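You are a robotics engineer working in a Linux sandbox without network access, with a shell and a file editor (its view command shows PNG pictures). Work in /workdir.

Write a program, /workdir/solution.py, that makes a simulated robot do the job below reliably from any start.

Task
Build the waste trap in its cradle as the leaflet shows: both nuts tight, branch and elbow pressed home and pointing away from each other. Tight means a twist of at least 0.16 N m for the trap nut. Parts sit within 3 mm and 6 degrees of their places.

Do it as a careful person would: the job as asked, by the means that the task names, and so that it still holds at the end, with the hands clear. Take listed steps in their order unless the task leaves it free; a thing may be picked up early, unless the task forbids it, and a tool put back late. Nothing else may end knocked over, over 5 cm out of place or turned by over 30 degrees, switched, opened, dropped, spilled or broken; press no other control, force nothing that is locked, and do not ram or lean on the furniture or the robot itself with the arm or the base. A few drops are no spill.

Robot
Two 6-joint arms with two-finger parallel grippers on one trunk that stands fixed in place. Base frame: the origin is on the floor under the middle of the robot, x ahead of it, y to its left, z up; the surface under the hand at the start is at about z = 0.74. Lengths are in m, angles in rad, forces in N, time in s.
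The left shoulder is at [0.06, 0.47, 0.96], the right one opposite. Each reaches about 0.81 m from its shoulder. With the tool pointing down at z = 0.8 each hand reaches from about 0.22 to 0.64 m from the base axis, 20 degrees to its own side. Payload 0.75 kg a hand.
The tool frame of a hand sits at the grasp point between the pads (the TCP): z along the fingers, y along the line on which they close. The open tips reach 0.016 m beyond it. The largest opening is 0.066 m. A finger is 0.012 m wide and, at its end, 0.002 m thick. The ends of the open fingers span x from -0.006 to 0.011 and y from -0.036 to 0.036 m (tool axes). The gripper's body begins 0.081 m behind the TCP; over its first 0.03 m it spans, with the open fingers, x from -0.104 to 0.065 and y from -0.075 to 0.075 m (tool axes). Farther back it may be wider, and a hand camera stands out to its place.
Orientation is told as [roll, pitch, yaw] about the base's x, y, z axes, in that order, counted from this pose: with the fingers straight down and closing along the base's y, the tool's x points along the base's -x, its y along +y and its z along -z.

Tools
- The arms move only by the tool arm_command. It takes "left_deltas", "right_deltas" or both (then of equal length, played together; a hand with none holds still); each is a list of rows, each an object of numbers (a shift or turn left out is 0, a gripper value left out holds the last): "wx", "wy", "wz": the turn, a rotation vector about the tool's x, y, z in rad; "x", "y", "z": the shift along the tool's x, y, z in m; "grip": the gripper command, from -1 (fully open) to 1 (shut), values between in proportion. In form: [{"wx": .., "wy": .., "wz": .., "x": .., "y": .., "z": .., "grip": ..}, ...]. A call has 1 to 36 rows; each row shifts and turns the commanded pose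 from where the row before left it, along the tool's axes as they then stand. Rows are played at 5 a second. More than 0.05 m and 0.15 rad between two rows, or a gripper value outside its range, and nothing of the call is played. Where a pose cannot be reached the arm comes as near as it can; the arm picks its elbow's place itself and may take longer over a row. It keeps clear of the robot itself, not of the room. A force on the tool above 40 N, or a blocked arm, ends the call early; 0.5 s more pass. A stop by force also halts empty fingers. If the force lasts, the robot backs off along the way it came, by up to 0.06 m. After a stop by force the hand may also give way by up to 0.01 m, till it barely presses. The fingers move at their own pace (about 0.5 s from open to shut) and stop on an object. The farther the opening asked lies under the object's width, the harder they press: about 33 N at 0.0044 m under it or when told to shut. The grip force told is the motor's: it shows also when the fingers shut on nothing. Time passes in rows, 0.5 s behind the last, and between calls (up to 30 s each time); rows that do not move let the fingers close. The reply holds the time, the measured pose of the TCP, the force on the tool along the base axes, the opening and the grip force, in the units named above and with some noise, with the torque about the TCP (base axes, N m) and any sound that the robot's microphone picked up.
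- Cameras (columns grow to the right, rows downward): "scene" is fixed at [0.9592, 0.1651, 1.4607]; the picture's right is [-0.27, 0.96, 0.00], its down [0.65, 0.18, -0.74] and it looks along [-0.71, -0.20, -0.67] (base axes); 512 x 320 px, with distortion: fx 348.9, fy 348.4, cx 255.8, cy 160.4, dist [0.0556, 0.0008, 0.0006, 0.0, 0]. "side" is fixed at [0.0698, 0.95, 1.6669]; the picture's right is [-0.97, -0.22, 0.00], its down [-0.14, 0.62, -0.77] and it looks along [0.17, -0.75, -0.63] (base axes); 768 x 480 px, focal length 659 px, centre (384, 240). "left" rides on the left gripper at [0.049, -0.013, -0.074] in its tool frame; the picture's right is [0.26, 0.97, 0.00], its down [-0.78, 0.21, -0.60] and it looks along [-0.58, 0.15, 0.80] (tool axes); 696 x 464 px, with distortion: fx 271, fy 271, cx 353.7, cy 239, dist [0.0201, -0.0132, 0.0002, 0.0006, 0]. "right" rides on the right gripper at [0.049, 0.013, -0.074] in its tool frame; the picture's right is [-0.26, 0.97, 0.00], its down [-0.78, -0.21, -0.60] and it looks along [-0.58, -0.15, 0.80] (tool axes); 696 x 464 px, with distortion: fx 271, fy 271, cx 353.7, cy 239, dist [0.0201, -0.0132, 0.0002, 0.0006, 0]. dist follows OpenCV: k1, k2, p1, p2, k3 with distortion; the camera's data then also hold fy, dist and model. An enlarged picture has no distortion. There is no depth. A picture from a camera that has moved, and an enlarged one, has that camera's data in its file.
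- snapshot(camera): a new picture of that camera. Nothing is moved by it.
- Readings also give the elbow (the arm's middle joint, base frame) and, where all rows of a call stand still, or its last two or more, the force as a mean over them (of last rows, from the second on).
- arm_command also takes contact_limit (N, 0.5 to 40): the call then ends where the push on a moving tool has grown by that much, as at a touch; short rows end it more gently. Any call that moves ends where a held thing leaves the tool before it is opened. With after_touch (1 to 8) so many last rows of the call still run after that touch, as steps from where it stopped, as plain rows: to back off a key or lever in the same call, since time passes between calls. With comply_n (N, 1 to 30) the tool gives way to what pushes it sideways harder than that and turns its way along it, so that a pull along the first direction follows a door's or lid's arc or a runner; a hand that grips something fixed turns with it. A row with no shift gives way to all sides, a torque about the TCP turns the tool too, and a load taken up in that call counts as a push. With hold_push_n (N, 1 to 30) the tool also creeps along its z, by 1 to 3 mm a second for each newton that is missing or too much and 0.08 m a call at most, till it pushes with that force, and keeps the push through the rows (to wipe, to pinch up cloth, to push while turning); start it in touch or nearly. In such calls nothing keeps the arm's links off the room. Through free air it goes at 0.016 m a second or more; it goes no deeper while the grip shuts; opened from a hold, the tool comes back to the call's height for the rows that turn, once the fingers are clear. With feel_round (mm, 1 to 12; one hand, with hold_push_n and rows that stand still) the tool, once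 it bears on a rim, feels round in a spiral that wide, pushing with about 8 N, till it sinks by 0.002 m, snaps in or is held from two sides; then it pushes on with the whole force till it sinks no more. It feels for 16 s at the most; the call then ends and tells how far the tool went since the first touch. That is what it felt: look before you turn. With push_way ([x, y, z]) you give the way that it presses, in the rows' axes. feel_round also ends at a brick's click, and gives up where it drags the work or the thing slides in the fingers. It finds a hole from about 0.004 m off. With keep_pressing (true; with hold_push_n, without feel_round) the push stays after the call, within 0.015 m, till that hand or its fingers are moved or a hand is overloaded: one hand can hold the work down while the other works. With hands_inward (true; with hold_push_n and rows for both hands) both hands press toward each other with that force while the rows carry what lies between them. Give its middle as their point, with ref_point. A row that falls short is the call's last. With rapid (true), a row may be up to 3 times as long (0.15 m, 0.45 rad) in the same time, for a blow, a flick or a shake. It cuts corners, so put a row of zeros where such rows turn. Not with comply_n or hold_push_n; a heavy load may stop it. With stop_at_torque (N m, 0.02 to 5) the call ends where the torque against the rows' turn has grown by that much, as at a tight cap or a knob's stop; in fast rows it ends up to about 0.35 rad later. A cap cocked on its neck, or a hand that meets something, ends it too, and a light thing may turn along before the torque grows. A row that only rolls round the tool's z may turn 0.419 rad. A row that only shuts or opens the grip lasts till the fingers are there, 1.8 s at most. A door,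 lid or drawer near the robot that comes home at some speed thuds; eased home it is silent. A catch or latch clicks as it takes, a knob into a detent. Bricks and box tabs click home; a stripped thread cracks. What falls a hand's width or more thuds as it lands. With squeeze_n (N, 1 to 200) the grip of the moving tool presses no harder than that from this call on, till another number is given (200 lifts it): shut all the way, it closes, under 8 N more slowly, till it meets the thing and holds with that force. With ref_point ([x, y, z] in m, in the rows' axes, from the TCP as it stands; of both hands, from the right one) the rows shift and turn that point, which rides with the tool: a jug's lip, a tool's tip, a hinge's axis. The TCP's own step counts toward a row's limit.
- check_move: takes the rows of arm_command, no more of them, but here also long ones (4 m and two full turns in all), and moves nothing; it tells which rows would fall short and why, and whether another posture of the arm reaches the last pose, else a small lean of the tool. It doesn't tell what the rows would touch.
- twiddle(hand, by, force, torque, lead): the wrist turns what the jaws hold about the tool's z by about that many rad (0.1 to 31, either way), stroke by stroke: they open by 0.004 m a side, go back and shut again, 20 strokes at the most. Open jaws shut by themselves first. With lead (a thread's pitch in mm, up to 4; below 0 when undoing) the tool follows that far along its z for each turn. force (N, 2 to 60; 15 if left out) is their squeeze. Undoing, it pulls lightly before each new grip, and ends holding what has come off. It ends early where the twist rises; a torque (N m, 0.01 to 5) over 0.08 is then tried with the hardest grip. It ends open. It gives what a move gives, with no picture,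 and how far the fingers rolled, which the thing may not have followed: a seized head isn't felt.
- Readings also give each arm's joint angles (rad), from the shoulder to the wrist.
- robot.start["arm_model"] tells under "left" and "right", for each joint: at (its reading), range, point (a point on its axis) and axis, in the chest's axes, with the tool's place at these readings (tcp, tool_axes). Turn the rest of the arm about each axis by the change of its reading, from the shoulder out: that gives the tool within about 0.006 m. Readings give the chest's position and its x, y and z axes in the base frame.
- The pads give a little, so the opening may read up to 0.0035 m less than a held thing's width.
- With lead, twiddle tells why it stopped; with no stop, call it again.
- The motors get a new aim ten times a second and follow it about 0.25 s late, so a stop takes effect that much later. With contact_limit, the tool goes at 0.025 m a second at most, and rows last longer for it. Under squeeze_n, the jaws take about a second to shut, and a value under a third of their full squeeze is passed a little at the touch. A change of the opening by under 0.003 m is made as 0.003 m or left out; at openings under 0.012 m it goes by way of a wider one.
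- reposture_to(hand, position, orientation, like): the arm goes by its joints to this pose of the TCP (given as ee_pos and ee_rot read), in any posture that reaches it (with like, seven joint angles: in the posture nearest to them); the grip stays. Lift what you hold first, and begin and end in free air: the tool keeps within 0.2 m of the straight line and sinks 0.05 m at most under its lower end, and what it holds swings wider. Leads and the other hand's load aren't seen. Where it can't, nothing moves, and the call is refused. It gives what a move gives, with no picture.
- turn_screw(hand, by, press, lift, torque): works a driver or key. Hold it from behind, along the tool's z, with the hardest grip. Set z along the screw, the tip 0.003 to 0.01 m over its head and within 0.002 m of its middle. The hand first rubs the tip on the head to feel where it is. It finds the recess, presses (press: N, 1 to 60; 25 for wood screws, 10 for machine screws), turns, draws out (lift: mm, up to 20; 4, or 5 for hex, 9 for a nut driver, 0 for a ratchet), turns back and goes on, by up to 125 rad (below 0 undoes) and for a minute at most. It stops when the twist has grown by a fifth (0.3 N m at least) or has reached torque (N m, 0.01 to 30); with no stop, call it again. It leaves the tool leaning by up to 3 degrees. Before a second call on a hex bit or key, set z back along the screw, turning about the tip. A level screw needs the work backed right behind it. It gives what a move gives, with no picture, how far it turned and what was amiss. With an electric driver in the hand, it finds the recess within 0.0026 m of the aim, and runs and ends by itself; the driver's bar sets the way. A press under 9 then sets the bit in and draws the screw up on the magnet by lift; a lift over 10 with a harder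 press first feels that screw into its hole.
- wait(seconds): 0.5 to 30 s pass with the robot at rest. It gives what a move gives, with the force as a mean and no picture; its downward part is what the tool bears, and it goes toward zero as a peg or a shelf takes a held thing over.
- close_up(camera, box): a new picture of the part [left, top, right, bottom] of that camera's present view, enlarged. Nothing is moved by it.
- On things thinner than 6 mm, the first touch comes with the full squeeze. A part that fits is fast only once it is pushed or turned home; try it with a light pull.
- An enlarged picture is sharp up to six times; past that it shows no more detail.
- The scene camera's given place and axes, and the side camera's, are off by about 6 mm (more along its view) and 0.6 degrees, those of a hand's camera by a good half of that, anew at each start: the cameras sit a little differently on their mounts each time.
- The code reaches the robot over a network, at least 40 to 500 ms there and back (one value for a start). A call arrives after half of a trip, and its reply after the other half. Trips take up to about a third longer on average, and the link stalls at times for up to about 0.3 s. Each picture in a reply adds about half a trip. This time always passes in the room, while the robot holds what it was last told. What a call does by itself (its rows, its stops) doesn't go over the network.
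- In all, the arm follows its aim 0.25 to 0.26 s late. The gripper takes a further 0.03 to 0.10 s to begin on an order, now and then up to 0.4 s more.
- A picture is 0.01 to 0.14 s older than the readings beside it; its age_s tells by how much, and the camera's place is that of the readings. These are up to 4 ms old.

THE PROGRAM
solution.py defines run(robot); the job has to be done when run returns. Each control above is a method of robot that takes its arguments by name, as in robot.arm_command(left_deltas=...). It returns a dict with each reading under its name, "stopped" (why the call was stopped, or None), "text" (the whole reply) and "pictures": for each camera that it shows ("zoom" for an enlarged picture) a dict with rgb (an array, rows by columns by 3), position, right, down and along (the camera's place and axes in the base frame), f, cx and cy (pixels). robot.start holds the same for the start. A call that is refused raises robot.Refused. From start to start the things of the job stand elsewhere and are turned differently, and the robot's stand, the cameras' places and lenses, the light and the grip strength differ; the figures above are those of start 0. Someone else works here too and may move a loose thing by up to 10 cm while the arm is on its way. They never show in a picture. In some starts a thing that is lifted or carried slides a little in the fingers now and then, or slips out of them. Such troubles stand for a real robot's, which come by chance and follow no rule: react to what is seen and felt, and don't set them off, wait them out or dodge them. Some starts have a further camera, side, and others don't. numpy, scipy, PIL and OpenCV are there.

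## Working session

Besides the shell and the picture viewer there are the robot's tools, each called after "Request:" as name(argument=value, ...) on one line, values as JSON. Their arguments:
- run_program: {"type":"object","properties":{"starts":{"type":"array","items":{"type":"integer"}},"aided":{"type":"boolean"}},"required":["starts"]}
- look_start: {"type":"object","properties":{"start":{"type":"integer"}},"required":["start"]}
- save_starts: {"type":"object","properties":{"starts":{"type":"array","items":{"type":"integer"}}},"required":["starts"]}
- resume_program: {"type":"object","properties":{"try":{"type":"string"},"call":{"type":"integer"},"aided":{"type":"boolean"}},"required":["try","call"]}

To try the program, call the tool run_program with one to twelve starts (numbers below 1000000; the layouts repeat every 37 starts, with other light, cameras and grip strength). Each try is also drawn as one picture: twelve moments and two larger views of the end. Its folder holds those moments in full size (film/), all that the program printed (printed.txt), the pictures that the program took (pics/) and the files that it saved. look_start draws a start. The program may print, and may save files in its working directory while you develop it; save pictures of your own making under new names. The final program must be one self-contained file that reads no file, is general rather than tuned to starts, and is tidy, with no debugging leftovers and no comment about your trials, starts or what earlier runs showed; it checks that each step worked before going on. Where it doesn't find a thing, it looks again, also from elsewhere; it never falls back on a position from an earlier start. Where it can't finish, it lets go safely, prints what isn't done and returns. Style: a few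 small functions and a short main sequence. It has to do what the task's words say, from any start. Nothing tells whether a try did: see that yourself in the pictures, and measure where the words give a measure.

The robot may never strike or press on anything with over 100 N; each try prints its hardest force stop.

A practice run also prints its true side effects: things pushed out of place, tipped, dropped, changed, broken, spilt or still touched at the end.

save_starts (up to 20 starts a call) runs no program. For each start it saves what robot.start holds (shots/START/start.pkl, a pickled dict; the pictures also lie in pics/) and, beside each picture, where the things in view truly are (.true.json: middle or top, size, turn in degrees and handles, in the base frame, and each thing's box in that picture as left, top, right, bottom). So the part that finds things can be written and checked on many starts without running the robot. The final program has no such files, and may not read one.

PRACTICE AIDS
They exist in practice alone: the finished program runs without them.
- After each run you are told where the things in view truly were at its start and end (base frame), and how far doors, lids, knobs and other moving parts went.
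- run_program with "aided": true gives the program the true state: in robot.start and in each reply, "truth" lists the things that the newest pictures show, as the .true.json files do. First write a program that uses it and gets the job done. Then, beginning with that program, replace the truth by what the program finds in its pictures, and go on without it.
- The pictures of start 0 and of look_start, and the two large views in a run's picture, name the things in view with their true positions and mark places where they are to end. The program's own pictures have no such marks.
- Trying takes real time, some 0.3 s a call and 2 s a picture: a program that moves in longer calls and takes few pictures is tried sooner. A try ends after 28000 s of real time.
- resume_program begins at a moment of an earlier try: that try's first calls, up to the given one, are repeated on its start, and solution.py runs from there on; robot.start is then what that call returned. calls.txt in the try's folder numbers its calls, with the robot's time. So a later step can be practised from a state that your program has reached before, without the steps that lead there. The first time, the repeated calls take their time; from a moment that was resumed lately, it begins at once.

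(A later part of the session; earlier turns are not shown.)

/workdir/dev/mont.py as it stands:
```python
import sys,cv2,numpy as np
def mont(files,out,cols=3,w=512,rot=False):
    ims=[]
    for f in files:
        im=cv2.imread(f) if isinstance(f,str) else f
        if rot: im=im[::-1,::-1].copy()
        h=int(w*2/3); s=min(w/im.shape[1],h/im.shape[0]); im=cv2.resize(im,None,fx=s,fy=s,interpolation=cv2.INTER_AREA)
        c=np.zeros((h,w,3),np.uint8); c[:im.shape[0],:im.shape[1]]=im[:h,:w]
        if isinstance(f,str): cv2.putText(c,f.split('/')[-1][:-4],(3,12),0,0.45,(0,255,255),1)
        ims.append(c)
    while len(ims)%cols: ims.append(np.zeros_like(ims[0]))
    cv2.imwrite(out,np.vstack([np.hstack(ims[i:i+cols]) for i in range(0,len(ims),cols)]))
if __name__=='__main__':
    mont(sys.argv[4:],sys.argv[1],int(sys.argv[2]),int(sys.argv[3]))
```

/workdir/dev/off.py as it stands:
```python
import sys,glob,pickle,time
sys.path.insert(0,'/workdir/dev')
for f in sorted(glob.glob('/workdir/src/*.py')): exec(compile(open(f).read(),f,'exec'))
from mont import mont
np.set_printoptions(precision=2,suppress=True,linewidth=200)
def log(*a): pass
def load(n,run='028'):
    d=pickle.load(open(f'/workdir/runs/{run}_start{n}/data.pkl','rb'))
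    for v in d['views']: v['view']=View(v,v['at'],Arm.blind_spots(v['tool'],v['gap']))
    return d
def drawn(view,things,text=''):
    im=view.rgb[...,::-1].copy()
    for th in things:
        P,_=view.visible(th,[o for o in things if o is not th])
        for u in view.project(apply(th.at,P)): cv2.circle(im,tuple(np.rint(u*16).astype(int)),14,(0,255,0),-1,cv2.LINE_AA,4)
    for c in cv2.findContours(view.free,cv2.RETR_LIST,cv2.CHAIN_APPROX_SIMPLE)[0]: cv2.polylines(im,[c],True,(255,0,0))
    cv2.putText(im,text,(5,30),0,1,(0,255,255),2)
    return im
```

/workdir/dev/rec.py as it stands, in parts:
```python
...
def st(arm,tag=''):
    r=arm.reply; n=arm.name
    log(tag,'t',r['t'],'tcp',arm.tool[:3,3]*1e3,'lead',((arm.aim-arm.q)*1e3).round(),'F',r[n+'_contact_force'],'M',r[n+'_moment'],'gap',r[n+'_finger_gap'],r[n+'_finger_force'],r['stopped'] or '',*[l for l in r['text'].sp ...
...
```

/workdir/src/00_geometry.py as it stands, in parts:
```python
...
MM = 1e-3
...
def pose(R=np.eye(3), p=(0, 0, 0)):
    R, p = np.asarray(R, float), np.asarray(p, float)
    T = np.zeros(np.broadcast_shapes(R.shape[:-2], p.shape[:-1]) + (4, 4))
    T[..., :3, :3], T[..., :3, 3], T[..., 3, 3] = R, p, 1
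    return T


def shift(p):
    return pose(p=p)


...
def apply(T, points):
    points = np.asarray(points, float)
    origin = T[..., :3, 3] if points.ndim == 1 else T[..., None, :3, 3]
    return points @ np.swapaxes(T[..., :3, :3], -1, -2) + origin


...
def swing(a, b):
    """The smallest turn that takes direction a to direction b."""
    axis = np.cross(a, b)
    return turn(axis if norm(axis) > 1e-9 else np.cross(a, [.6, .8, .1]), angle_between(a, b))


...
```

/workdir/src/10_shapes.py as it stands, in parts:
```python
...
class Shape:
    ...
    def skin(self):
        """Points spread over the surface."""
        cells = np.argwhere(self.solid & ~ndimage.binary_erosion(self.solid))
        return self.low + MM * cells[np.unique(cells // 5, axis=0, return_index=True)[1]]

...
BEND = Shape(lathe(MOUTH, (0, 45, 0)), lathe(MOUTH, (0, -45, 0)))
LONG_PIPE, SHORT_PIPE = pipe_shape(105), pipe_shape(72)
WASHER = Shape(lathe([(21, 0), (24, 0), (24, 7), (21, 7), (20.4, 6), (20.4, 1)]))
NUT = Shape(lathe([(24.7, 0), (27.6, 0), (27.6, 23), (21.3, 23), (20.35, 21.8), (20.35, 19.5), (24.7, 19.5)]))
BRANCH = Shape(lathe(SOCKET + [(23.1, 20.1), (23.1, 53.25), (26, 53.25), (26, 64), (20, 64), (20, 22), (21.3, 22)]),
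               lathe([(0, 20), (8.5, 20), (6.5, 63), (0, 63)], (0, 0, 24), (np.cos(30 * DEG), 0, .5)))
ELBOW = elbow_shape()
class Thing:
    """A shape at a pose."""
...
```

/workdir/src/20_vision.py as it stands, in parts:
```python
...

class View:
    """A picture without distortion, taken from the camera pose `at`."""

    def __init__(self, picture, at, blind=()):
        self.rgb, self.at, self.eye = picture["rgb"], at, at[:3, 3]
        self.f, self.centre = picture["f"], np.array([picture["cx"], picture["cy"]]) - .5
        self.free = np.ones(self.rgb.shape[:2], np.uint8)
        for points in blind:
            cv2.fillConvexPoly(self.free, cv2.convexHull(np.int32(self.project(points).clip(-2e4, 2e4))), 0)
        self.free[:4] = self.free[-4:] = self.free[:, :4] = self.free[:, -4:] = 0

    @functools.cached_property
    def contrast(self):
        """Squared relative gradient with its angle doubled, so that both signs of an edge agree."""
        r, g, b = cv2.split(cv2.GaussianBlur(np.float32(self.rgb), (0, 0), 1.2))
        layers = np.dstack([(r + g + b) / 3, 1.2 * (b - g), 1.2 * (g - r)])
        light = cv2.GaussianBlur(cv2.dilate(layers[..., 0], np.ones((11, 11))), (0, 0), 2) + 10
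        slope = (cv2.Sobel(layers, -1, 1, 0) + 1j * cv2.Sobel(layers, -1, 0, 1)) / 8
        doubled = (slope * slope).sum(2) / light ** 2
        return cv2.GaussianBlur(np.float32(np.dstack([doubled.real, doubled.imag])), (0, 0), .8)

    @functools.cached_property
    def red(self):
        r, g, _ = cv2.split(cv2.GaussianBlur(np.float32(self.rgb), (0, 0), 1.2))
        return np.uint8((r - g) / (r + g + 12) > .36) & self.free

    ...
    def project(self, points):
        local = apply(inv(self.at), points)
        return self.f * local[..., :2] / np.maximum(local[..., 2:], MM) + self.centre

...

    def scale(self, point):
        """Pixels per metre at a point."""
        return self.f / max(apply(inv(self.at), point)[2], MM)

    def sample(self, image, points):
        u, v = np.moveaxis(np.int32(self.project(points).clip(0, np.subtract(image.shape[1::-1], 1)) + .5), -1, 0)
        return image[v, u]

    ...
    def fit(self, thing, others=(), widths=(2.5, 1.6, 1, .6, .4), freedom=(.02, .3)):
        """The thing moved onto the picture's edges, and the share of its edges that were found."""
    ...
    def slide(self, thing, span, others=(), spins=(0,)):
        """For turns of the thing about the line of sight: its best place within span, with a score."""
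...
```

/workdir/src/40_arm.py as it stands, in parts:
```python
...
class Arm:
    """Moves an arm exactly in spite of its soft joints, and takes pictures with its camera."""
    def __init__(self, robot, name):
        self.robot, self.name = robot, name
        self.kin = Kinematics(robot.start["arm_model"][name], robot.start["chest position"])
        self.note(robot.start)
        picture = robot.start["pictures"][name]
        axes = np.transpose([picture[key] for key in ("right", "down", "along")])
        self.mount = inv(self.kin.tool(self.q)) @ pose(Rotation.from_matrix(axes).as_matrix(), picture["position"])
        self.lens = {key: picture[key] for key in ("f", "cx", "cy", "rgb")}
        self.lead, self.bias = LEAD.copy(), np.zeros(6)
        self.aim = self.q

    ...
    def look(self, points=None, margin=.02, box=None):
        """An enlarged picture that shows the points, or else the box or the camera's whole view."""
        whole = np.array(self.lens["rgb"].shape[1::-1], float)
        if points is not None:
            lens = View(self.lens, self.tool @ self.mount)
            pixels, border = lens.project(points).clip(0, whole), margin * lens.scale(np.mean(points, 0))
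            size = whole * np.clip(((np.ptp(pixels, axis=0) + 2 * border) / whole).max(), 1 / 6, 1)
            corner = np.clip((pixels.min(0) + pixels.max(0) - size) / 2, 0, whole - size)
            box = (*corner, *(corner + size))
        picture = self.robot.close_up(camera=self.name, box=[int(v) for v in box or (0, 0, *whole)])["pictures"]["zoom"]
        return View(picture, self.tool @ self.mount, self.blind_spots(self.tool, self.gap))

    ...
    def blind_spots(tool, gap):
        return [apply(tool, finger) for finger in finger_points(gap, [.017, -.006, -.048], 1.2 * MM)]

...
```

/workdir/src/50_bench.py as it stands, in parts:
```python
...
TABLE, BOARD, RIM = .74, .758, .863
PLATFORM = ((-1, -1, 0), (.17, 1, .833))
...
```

View /tmp/m.png

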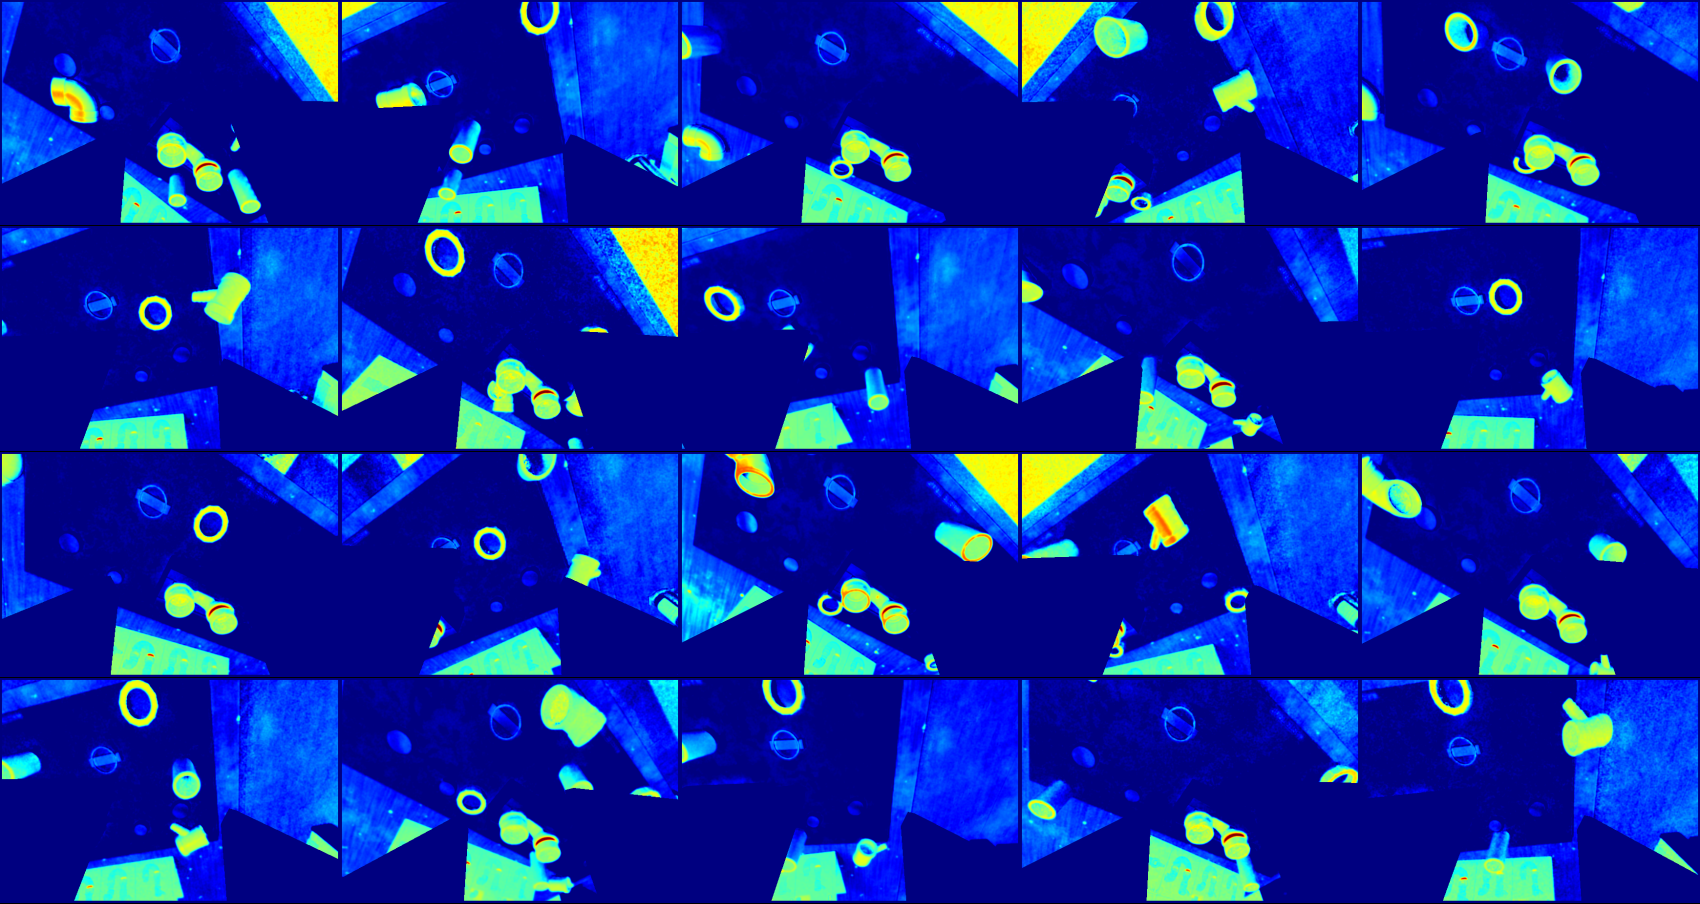

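```bash
cd /workdir; cat > /tmp/a.py <<'E'
exec(open('/workdir/dev/off.py').read())
for n in range(1,11):
    s=pickle.load(open(f'/workdir/shots/{n}/start.pkl','rb')); row=[]
    for a in ('right','left'):
        r,g,b=cv2.split(cv2.GaussianBlur(np.float32(s['pictures'][a]['rgb']),(0,0),1.2)); t=np.log((b+3)/(g+3))
        row.append(np.percentile(t[g>50],[10,20,30]))
    print(n,*row)
d=load(1); s=pickle.load(open(f'/workdir/shots/1/start.pkl','rb'))
print([ (v['kind'],v['at'][:3,3]) for v in d['views']][:4])
for t in d['truth']: print({k:t[k] for k in t if k in('name','centre','size','tilt','foot_top_z')})
E
python3 /tmp/a.py; cat runs/028_start5/log.txt | head -16
```

```text
1 [-0.48 -0.47 -0.45] [-0.43 -0.41 -0.35]
2 [-0.46 -0.44 -0.4 ] [-0.46 -0.45 -0.43]
3 [-0.48 -0.46 -0.43] [-0.48 -0.47 -0.42]
4 [-0.44 -0.43 -0.41] [-0.47 -0.46 -0.45]
5 [-0.44 -0.43 -0.42] [-0.42 -0.4  -0.38]
6 [-0.46 -0.45 -0.43] [-0.43 -0.42 -0.4 ]
7 [-0.51 -0.49 -0.47] [-0.49 -0.48 -0.47]
8 [-0.45 -0.44 -0.43] [-0.44 -0.42 -0.35]
9 [-0.38 -0.36 -0.34] [-0.38 -0.37 -0.35]
10 [-0.5  -0.48 -0.45] [-0.43 -0.42 -0.41]
[('first', array([0.35, 0.16, 1.11])), ('first', array([ 0.34, -0.16,  1.11])), ('survey', array([ 0.27, -0.14,  1.11])), ('survey', array([ 0.25, -0.3 ,  1.12]))]
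{'name': 'long pipe', 'centre': [0.394, 0.16, 0.81], 'size': [0.04, 0.04, 0.105], 'tilt': 0, 'foot_top_z': [0.758, 0.863]}
{'name': 'sealing washer', 'centre': [0.29, 0.15, 0.771], 'size': [0.048, 0.048, 0.007], 'tilt': 0, 'foot_top_z': [0.768, 0.775]}
{'name': 'short pipe', 'centre': [0.504, 0.056, 0.794], 'size': [0.04, 0.04, 0.072], 'tilt': 0, 'foot_top_z': [0.758, 0.83]}
{'name': 'sealing washer', 'centre': [0.29, -0.15, 0.771], 'size': [0.048, 0.048, 0.007], 'tilt': 0, 'foot_top_z': [0.768, 0.775]}
{'name': 'trap nut', 'centre': [0.245, 0.349, 0.769], 'size': [0.056, 0.056, 0.023], 'tilt': 0, 'foot_top_z': [0.758, 0.781]}
{'name': 'appliance branch', 'centre': [0.308, 0.07, 0.777], 'size': [0.085, 0.052, 0.064], 'tilt': 88, 'foot_top_z': [0.738, 0.817]}
{'name': 'trap nut', 'centre': [0.223, -0.244, 0.769], 'size': [0.056, 0.056, 0.023], 'tilt': 0, 'foot_top_z': [0.758, 0.781]}
{'name': 'outlet elbow', 'centre': [0.457, -0.222, 0.78], 'size': [0.068, 0.048, 0.07], 'tilt': 101, 'foot_top_z': [0.744, 0.817]}
{'name': 'trap bend', 'centre': [0.4, 0.0, 0.811], 'size': [0.144, 0.054, 0.104], 'tilt': 0, 'foot_top_z': [0.758, 0.863]}
{'name': 'waste trap board', 'centre': [0.36, 0.0, 0.782], 'size': [0.7, 0.34, 0.085], 'tilt': 0, 'foot_top_z': [0.74, 0.825]}
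{'name': 'leaflet', 'centre': [0.693, 0.031, 0.873], 'size': [0.42, 0.193, 0.265], 'tilt': 0, 'foot_top_z': [0.74, 1.005]}
first [0.4  0.12 1.04]
first [ 0.4  -0.13  1.04]
bend 0.8002947839392068
fingers (array([ 1.57,  1.32, -0.39]), np.float64(12.934052385845487))
bend 0.5291040924564606
bend 0.761048111121632
bend 0.7400570309943654
bend 0.51454460462451
bend 0.47443921903405073
bend 0.43753980649390056
fingers (array([-2.  , -0.42, -1.38]), np.float64(17.8342697215967))
bend 0.517148176622629
bend 0.4907220110613846
bend 0.518695277365444
bend 0.5013176812211032
bend 0.5487526868479078
```

```bash
cd /workdir; python3 - <<'E'
s=open('src/20_vision.py').read()
s=s.replace('''class View:
    """A picture without distortion, taken from the camera pose `at`."""

    def __init__(self, picture, at, blind=()):
        self.rgb, self.at, self.eye = picture["rgb"], at, at[:3, 3]
''','''def blueness(rgb):
    _, g, b = cv2.split(cv2.GaussianBlur(np.float32(rgb), (0, 0), 1.2))
    return np.log((b + 3) / (g + 3))


class View:
    """A picture without distortion, taken from the camera pose `at`; `tint` is the board's blueness."""

    def __init__(self, picture, at, blind=(), tint=-1):
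        self.rgb, self.at, self.eye, self.tint = picture["rgb"], at, at[:3, 3], tint
''')
s=s.replace('''    @functools.cached_property
    def red(self):''','''    @functools.cached_property
    def paleness(self):
        """About 0 on the board, 0.8 on white and grey things, and well over 1 on blue ones."""
        return (1 - blueness(self.rgb) / self.tint) * self.free

    @functools.cached_property
    def red(self):''')
s=s.replace('''    def scale(self, point):''','''    def ground(self, pixels, height):
        """Where the rays through pixels come down to a height."""
        ray = self.ray(pixels)
        return self.eye + ray * ((height - self.eye[2]) / np.minimum(ray[..., 2], -.01))[..., None]

    def cover(self, thing, margin=0):
        """The pixels that a thing takes up."""
        mask, scale = np.zeros_like(self.free), self.scale(thing.middle)
        if scale < self.f / .02:
            for pixel in np.int32(self.project(apply(thing.at, thing.shape.skin)).clip(-999, 2e3)).tolist():
                cv2.circle(mask, pixel, int((2.5 * MM + margin) * scale + .5), 1, -1)
        return mask

    def scale(self, point):''')
open('src/20_vision.py','w').write(s)
s=open('src/40_arm.py').read()
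s=s.replace('''        self.lead, self.bias =''','''        self.tint = np.percentile(blueness(picture["rgb"])[picture["rgb"][..., 1] > 50], 20)
        self.lead, self.bias =''')
s=s.replace("self.blind_spots(self.tool, self.gap))","self.blind_spots(self.tool, self.gap), self.tint)")
open('src/40_arm.py','w').write(s)
s=open('dev/off.py').read()
s=s.replace("    for v in d['views']: v['view']=View(v,v['at'],Arm.blind_spots(v['tool'],v['gap']))","""    st=pickle.load(open(f'/workdir/shots/{n%37}/start.pkl','rb'))['pictures']
    for v in d['views']: rgb=st[v['arm']]['rgb']; v['view']=View(v,v['at'],Arm.blind_spots(v['tool'],v['gap']),np.percentile(blueness(rgb)[rgb[...,1]>50],20))""")
open('dev/off.py','w').write(s)
E
cat > src/60_finding.py <<'E'

# ---------------------------------------------------------------- finding the parts

ANY_TURN = pose(Rotation.random(5000, random_state=0).as_matrix())


def resting(view, shape, point, turns):
    """Poses of a shape that rests on the board with its middle in line with a point."""
    heights = BOARD - .003 - ((shape.skin[::4] - shape.middle) @ turns[:, 2, :3].T).min(0)
    return shift(view.ground(view.project(point), heights)) @ turns @ shift(-shape.middle)


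def outline_guesses(view, shape, point, blob, count=40):
    """The resting poses whose outlines agree best with a blob."""
    poses = resting(view, shape, point, ANY_TURN if shape in (BRANCH, ELBOW) else ANY_TURN[:1500])
    facing = shift(view.eye) @ swing(Z, point - view.eye)
    cell = 4 * MM / norm(point - view.eye)
    local = apply(inv(facing) @ poses, shape.skin)
    u, v = np.moveaxis(np.int32(local[..., :2] / local[..., 2:] / cell + 18).clip(0, 35), -1, 0)
    outlines = np.zeros((len(poses), 36, 36), bool)
    outlines[np.arange(len(poses))[:, None], u, v] = True
    outlines = np.float32(ndimage.binary_closing(outlines, np.ones((1, 2, 2)))).reshape(len(poses), -1)
    moves, cells = np.mgrid[-4:5, -4:5].reshape(2, -1).T, np.mgrid[-17.5:18, -17.5:18].reshape(2, -1).T
    rays = np.insert((moves[:, None] + cells) * cell, 2, 1, axis=-1)
    seen = np.float32(view.sample(blob, apply(facing, rays)))
    shared = outlines @ seen.T
    overlap = shared / (outlines.sum(1)[:, None] + seen.sum(1) - shared)
    return [Thing(shape, shift(facing[:3, :2] @ moves[overlap[i].argmax()] * 4 * MM) @ poses[i])
            for i in np.argsort(-overlap.max(1))[:count]]


def credit(view, thing, score, blob):
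    """How well a fitted thing explains a blob; nothing if it does not rest on the bench."""
    lowest = apply(thing.at, thing.shape.skin)[:, 2].min()
    covered = (view.cover(thing) & blob).sum() / max(blob.sum(), 1)
    return score * min(covered / .9, 1) * (TABLE - .012 < lowest < BOARD + .022)


def identify(view, point, shapes, known):
    """Which of the shapes makes the blob at a point, and how it lies."""
    red = shapes == {WASHER}
    blob = min(blobs(view, known, red), key=lambda blob: norm(blob[0] - point), default=None)
    if blob is None:
        return None
    point, blob = blob
    view, results = view.of_red if red else view, []
    for lying in (False, True):
        for shape in shapes:
            if lying:
                guesses = [found for guess in outline_guesses(view, shape, point, blob)
                           for found in view.slide(guess, .006, known, (-.12, 0, .12))]
                guesses = [guess for guess, _ in sorted(guesses, key=lambda found: -found[1])[:8]]
            else:
                upright = Thing(shape, resting(view, shape, point, np.eye(4)[None])[0])
                guesses = [guess for guess, _ in view.slide(upright, .045, known)]
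            for guess in guesses:
                thing, score = view.fit(guess, known, (4, 2.5, 1.6))
                thing, score = view.fit(thing, known)
                results.append((credit(view, thing, score, blob), thing))
        best, thing = max(results, key=lambda result: result[0], default=(0, None))
        log('identify', lying, point, [(NAMES[t.shape], round(c, 2)) for c, t in sorted(results, key=lambda r: -r[0])[:5]])
        if best > (.45 if lying else .65):
            return thing
    return None


def blobs(view, known, red=False):
    """Pale or red patches over the table that no known thing explains: their places and pixels."""
    pixels = np.dstack(np.meshgrid(*map(np.arange, view.free.shape[::-1])))
    ground = view.ground(pixels, BOARD)
    local = apply(inv(known[0].at), ground)
    area = (view.at[:3, 2] @ (ground - view.eye)[..., None])[..., 0] ** 2 / view.f ** 2
    mask = view.red.copy() if red else np.uint8(view.paleness > .5)
    mask &= (view.ground(pixels, PLATFORM[1][2])[..., 0] > PLATFORM[1][0] + .008) & (np.abs(local[..., 1]) < .48)
    labels = cv2.connectedComponents(mask)[1]
    leaflet = np.bincount(labels.ravel(), (area * (local[..., 0] > .23)).ravel())[labels] > 5e-4
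    mask &= ~(leaflet & (local[..., 0] > .14)) & (local[..., 0] > -.3)
    for thing in known:
        mask &= 1 - view.cover(thing, 3 * MM)
    count, labels = cv2.connectedComponents(mask if red else cv2.morphologyEx(mask, cv2.MORPH_OPEN, np.ones((3, 3))))
    sizes = np.bincount(labels.ravel(), area.ravel(), count)
    return [(view.ground(pixels[labels == i].mean(0), BOARD + .025), np.uint8(labels == i))
            for i in 1 + np.argsort(-sizes[1:]) if sizes[i] > 1.5e-4]
E
cat > /tmp/a.py <<'E'
exec(open('/workdir/dev/off.py').read())
NAMES={LONG_PIPE:'long',SHORT_PIPE:'short',WASHER:'washer',NUT:'nut',BRANCH:'branch',ELBOW:'elbow',BEND:'bend'}
SH={'long pipe':LONG_PIPE,'short pipe':SHORT_PIPE,'trap nut':NUT,'appliance branch':BRANCH,'outlet elbow':ELBOW}
def log(*a): L.append(a[3])
ims=[]
for n in map(int,sys.argv[2:]):
    d=load(n); bend=Thing(BEND,d['bend']); 
    for v in d['views']:
        if v['kind'] not in SH: continue
        w=v['view']; c=min([np.array(t['centre']) for t in d['truth'] if t['name']==v['kind']],key=lambda c:norm(w.project(c)-[348,232]))
        L=[]; t0=time.time(); th=identify(w,c,set(SH.values()),[bend])
        fr=w.sample(w.free,c+.025*np.r_[np.eye(3),-np.eye(3)]).mean()
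        ok=th is not None and th.shape is SH[v['kind']]
        print(n,v['kind'][-6:],'OK ' if ok else 'BAD','free %.1f'%fr,'%.0fs'%(time.time()-t0),((th.middle-c)*1e3).round() if th else '',' '.join('%s %.2f'%x for x in (L[-1][:4] if L else [])))
        ims.append(drawn(w,[th] if th else [],f"{n} {NAMES[th.shape] if th else None}"))
mont(ims,sys.argv[1],6,300)
E
OMP_NUM_THREADS=1 python3 /tmp/a.py /tmp/m.png 1 2 3 4 5 > /tmp/o1 2>&1 & OMP_NUM_THREADS=1 python3 /tmp/a.py /tmp/m2.png 6 7 8 9 10 > /tmp/o2 2>&1; wait; cat /tmp/o1 /tmp/o2
```

```text
1 ap nut OK  free 1.0 5s [-1.  5.  5.] nut 0.66 nut 0.66 nut 0.65 nut 0.65
1  elbow OK  free 1.0 5s [2. 1. 3.] elbow 0.76 elbow 0.76 elbow 0.76 elbow 0.76
1 g pipe OK  free 1.0 0s [-1. -0.  3.] long 0.75 elbow 0.36 branch 0.19 nut 0.15
1 t pipe BAD free 1.0 4s  long 0.37 long 0.36 short 0.35 short 0.34
1 branch OK  free 1.0 5s [-3.  2.  4.] branch 0.65 branch 0.64 branch 0.64 branch 0.63
1 ap nut OK  free 0.8 0s [1. 1. 6.] nut 0.76 branch 0.27 short 0.19 long 0.15
2 ap nut OK  free 1.0 0s [ -3. -17.   1.] nut 0.79 branch 0.42 elbow 0.22 short 0.19
2 t pipe OK  free 1.0 0s [-9. -7. -1.] short 0.77 elbow 0.35 branch 0.30 nut 0.00
2  elbow BAD free 1.0 0s  
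2 g pipe OK  free 1.0 0s [-3. -2.  4.] long 0.88 short 0.51 elbow 0.28 nut 0.10
2 ap nut OK  free 0.8 4s [-0. -4.  7.] nut 0.81 nut 0.80 nut 0.79 nut 0.79
2 branch OK  free 1.0 5s [-4. -7. -4.] branch 0.69 branch 0.68 branch 0.68 branch 0.68
3 g pipe OK  free 1.0 0s [ 4. -4. -2.] long 0.68 short 0.35 elbow 0.32 branch 0.21
3 ap nut BAD free 1.0 4s  nut 0.39 nut 0.36 nut 0.35 branch 0.34
3 t pipe OK  free 1.0 0s [ 3. -4.  0.] short 0.69 branch 0.04 elbow 0.03 nut 0.00
3  elbow BAD free 0.2 0s  
3 ap nut OK  free 1.0 0s [ 1. -3.  6.] nut 0.71 elbow 0.22 branch 0.22 long 0.10
3 branch OK  free 1.0 5s [ 5. -3.  3.] branch 0.66 branch 0.66 branch 0.66 branch 0.66
4 t pipe OK  free 1.0 0s [ 3. -0.  2.] short 0.72 nut 0.44 elbow 0.39 branch 0.36
4 ap nut OK  free 1.0 0s [ 2. -1.  6.] nut 0.67 branch 0.43 elbow 0.32 long 0.14
4 ap nut OK  free 1.0 0s [-2.  4.  5.] nut 0.74 branch 0.44 elbow 0.23 long 0.09
4 branch OK  free 1.0 5s [-1.  3.  4.] branch 0.69 branch 0.69 branch 0.69 branch 0.69
4  elbow OK  free 1.0 5s [ 5.  1. -5.] elbow 0.62 elbow 0.61 elbow 0.61 elbow 0.61
4 g pipe OK  free 1.0 0s [-2. -1.  1.] long 0.85 branch 0.16 nut 0.15 short 0.00
5 g pipe BAD free 1.0 0s  
5 t pipe OK  free 1.0 0s [-21.  -9.   5.] short 0.74 long 0.51 elbow 0.34 branch 0.30
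5 ap nut OK  free 1.0 0s [-22.  -6.  13.] nut 0.79 long 0.28 branch 0.24 elbow 0.21
5  elbow OK  free 0.5 4s [-23. -14.  -4.] elbow 0.73 elbow 0.73 long 0.51 long 0.50
5 ap nut OK  free 1.0 0s [-5. -7.  5.] nut 0.69 elbow 0.29 branch 0.21 short 0.19
5 branch OK  free 1.0 5s [-4. -5.  2.] branch 0.69 branch 0.69 branch 0.55 branch 0.53
6 ap nut OK  free 1.0 5s [-2.  2.  2.] nut 0.66 nut 0.64 nut 0.62 nut 0.62
6 t pipe OK  free 0.2 0s [0. 3. 3.] short 0.83 nut 0.20 elbow 0.08 long 0.00
6  elbow OK  free 1.0 5s [1. 3. 1.] elbow 0.77 elbow 0.77 elbow 0.77 elbow 0.77
6 g pipe OK  free 0.7 0s [-3.  2.  1.] long 0.74 short 0.58 nut 0.26 elbow 0.04
6 ap nut OK  free 1.0 0s [-2.  3.  5.] nut 0.78 branch 0.45 elbow 0.24 short 0.24
6 branch OK  free 0.7 4s [-26.  -9.  13.] branch 0.62 branch 0.61 elbow 0.38 elbow 0.37
7 ap nut OK  free 1.0 0s [-2.  2.  3.] nut 0.74 long 0.18 branch 0.00 short 0.00
7 t pipe OK  free 1.0 0s [-1. -1.  0.] short 0.72 elbow 0.36 nut 0.32 branch 0.29
7  elbow OK  free 1.0 5s [-0.  0. -1.] elbow 0.72 elbow 0.72 elbow 0.72 elbow 0.72
7 g pipe OK  free 1.0 0s [1. 0. 1.] long 0.79 short 0.47 elbow 0.21 nut 0.10
7 ap nut OK  free 1.0 0s [-2.  2.  5.] nut 0.77 elbow 0.33 short 0.20 long 0.17
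7 branch OK  free 1.0 4s [ 0. -0.  1.] branch 0.60 branch 0.60 branch 0.60 branch 0.60
8 ap nut OK  free 0.7 0s [-0. -2.  7.] nut 0.78 long 0.28 elbow 0.19 short 0.13
8  elbow OK  free 1.0 5s [-0. -4.  2.] elbow 0.78 elbow 0.78 elbow 0.78 elbow 0.46
8 t pipe OK  free 1.0 0s [ 1. -3.  2.] short 0.78 elbow 0.37 branch 0.31 nut 0.00
8 g pipe OK  free 1.0 0s [ 0. -4.  4.] long 0.72 short 0.31 nut 0.21 branch 0.19
8 ap nut OK  free 1.0 0s [ 2. -6.  6.] nut 0.73 elbow 0.17 branch 0.15 long 0.10
8 branch OK  free 1.0 5s [ 2. -2.  5.] branch 0.66 branch 0.66 branch 0.66 branch 0.63
9 ap nut OK  free 1.0 0s [ 0. -1.  5.] nut 0.76 branch 0.40 short 0.19 long 0.19
9  elbow OK  free 1.0 5s [ 1. -2. -2.] elbow 0.45 elbow 0.45 elbow 0.45 elbow 0.45
9 g pipe BAD free 0.5 4s  long 0.38 long 0.26 long 0.25 long 0.24
9 t pipe OK  free 1.0 0s [2. 1. 2.] short 0.78 elbow 0.39 nut 0.00 long 0.00
9 ap nut OK  free 0.2 4s [1. 1. 6.] nut 0.86 nut 0.85 nut 0.85 nut 0.83
9 branch BAD free 1.0 5s  long 0.38 long 0.37 long 0.37 short 0.37
10 t pipe OK  free 1.0 0s [-4.  8.  3.] short 0.78 nut 0.00 long 0.00 branch 0.00
10 ap nut OK  free 0.5 0s [-1.  2.  5.] nut 0.79 branch 0.62 elbow 0.25 long 0.21
10  elbow OK  free 1.0 5s [-3.  3.  0.] elbow 0.72 elbow 0.72 elbow 0.72 elbow 0.72
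10 g pipe BAD free 0.5 3s [ 58. -88. -29.] nut 0.95 nut 0.94 nut 0.71 nut 0.70
10 ap nut BAD free 0.2 0s  
10 branch OK  free 1.0 4s [-7.  1.  3.] branch 0.60 branch 0.60 branch 0.60 branch 0.55
```

View /tmp/m.png

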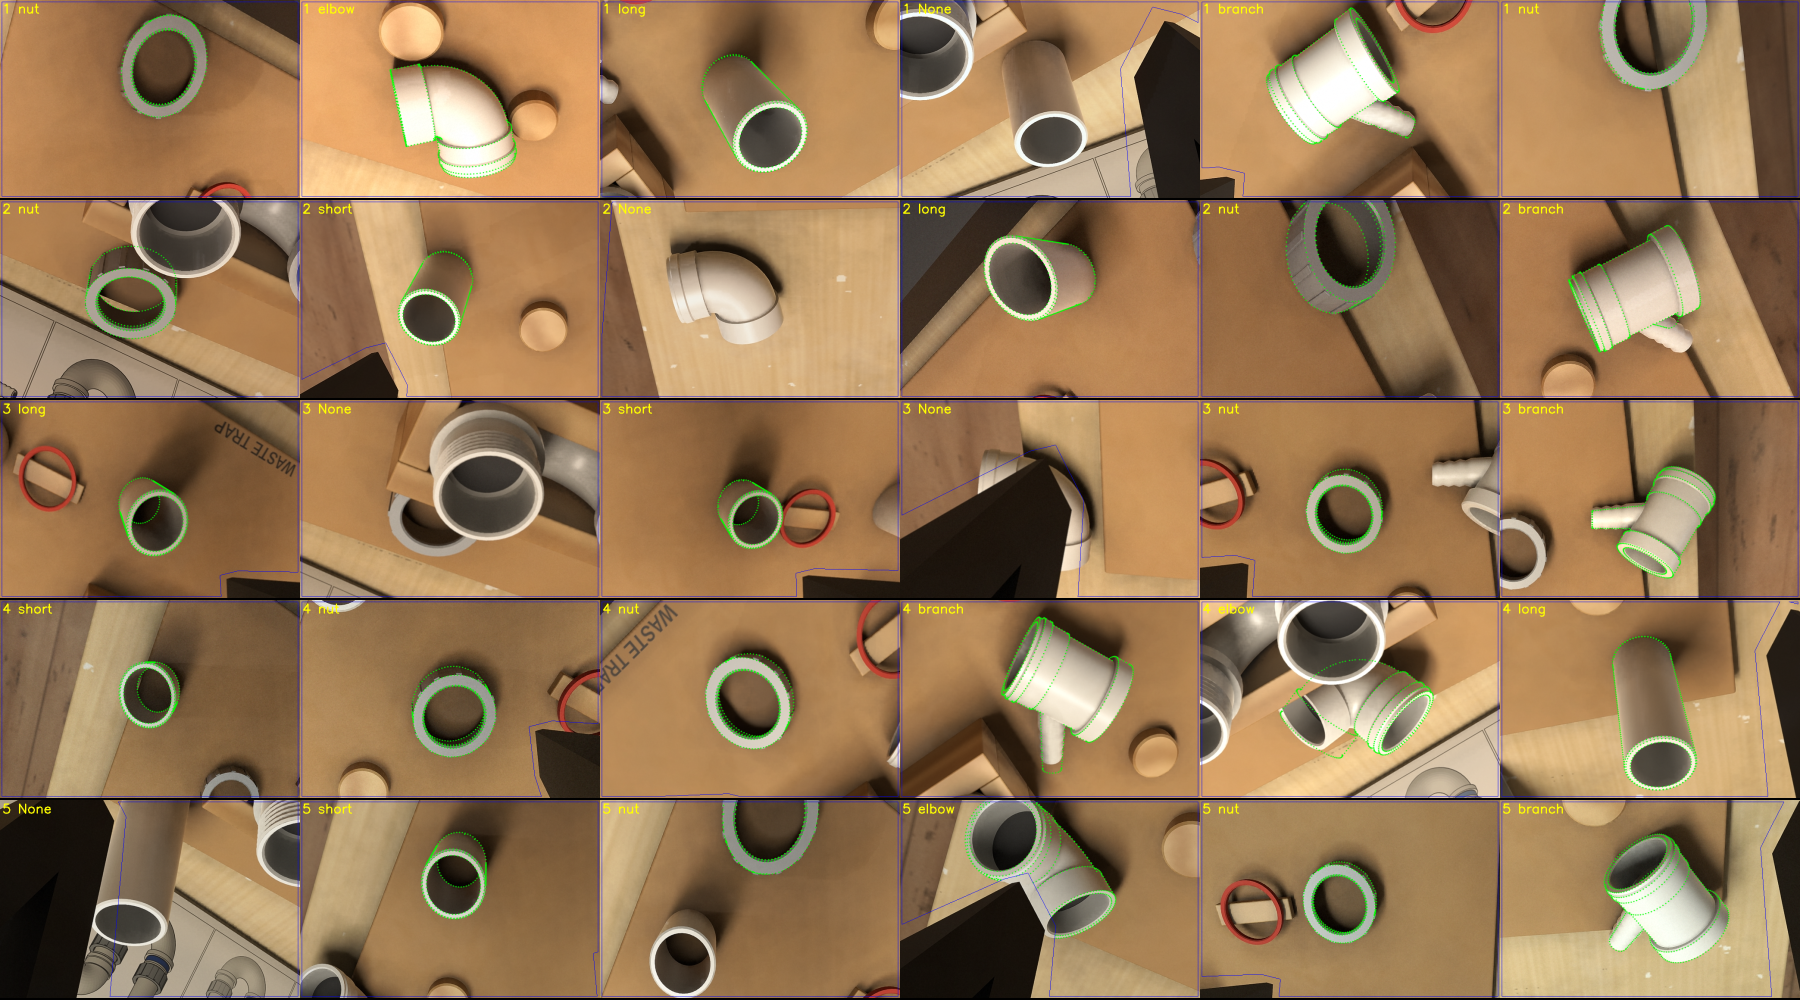

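```bash
cd /workdir
ls runs/028_start5/pics | grep png | head -20 | tr '\n' ' '; python3 dev/mont.py /tmp/m.png 4 400 $(ls runs/028_start5/pics/*zoom*.png | sed -n '4p;6p;9p;10p;12p;14p;15p;16p')
```

```text
000_left.png 000_right.png 000_scene.png 000_side.png 003_zoom.png 007_zoom.png 011_zoom.png 012_zoom.png 014_zoom.png 015_zoom.png 018_zoom.png 020_zoom.png 023_zoom.png 025_zoom.png 029_zoom.png 030_zoom.png 032_zoom.png 033_zoom.png 036_zoom.png 039_zoom.png 
```

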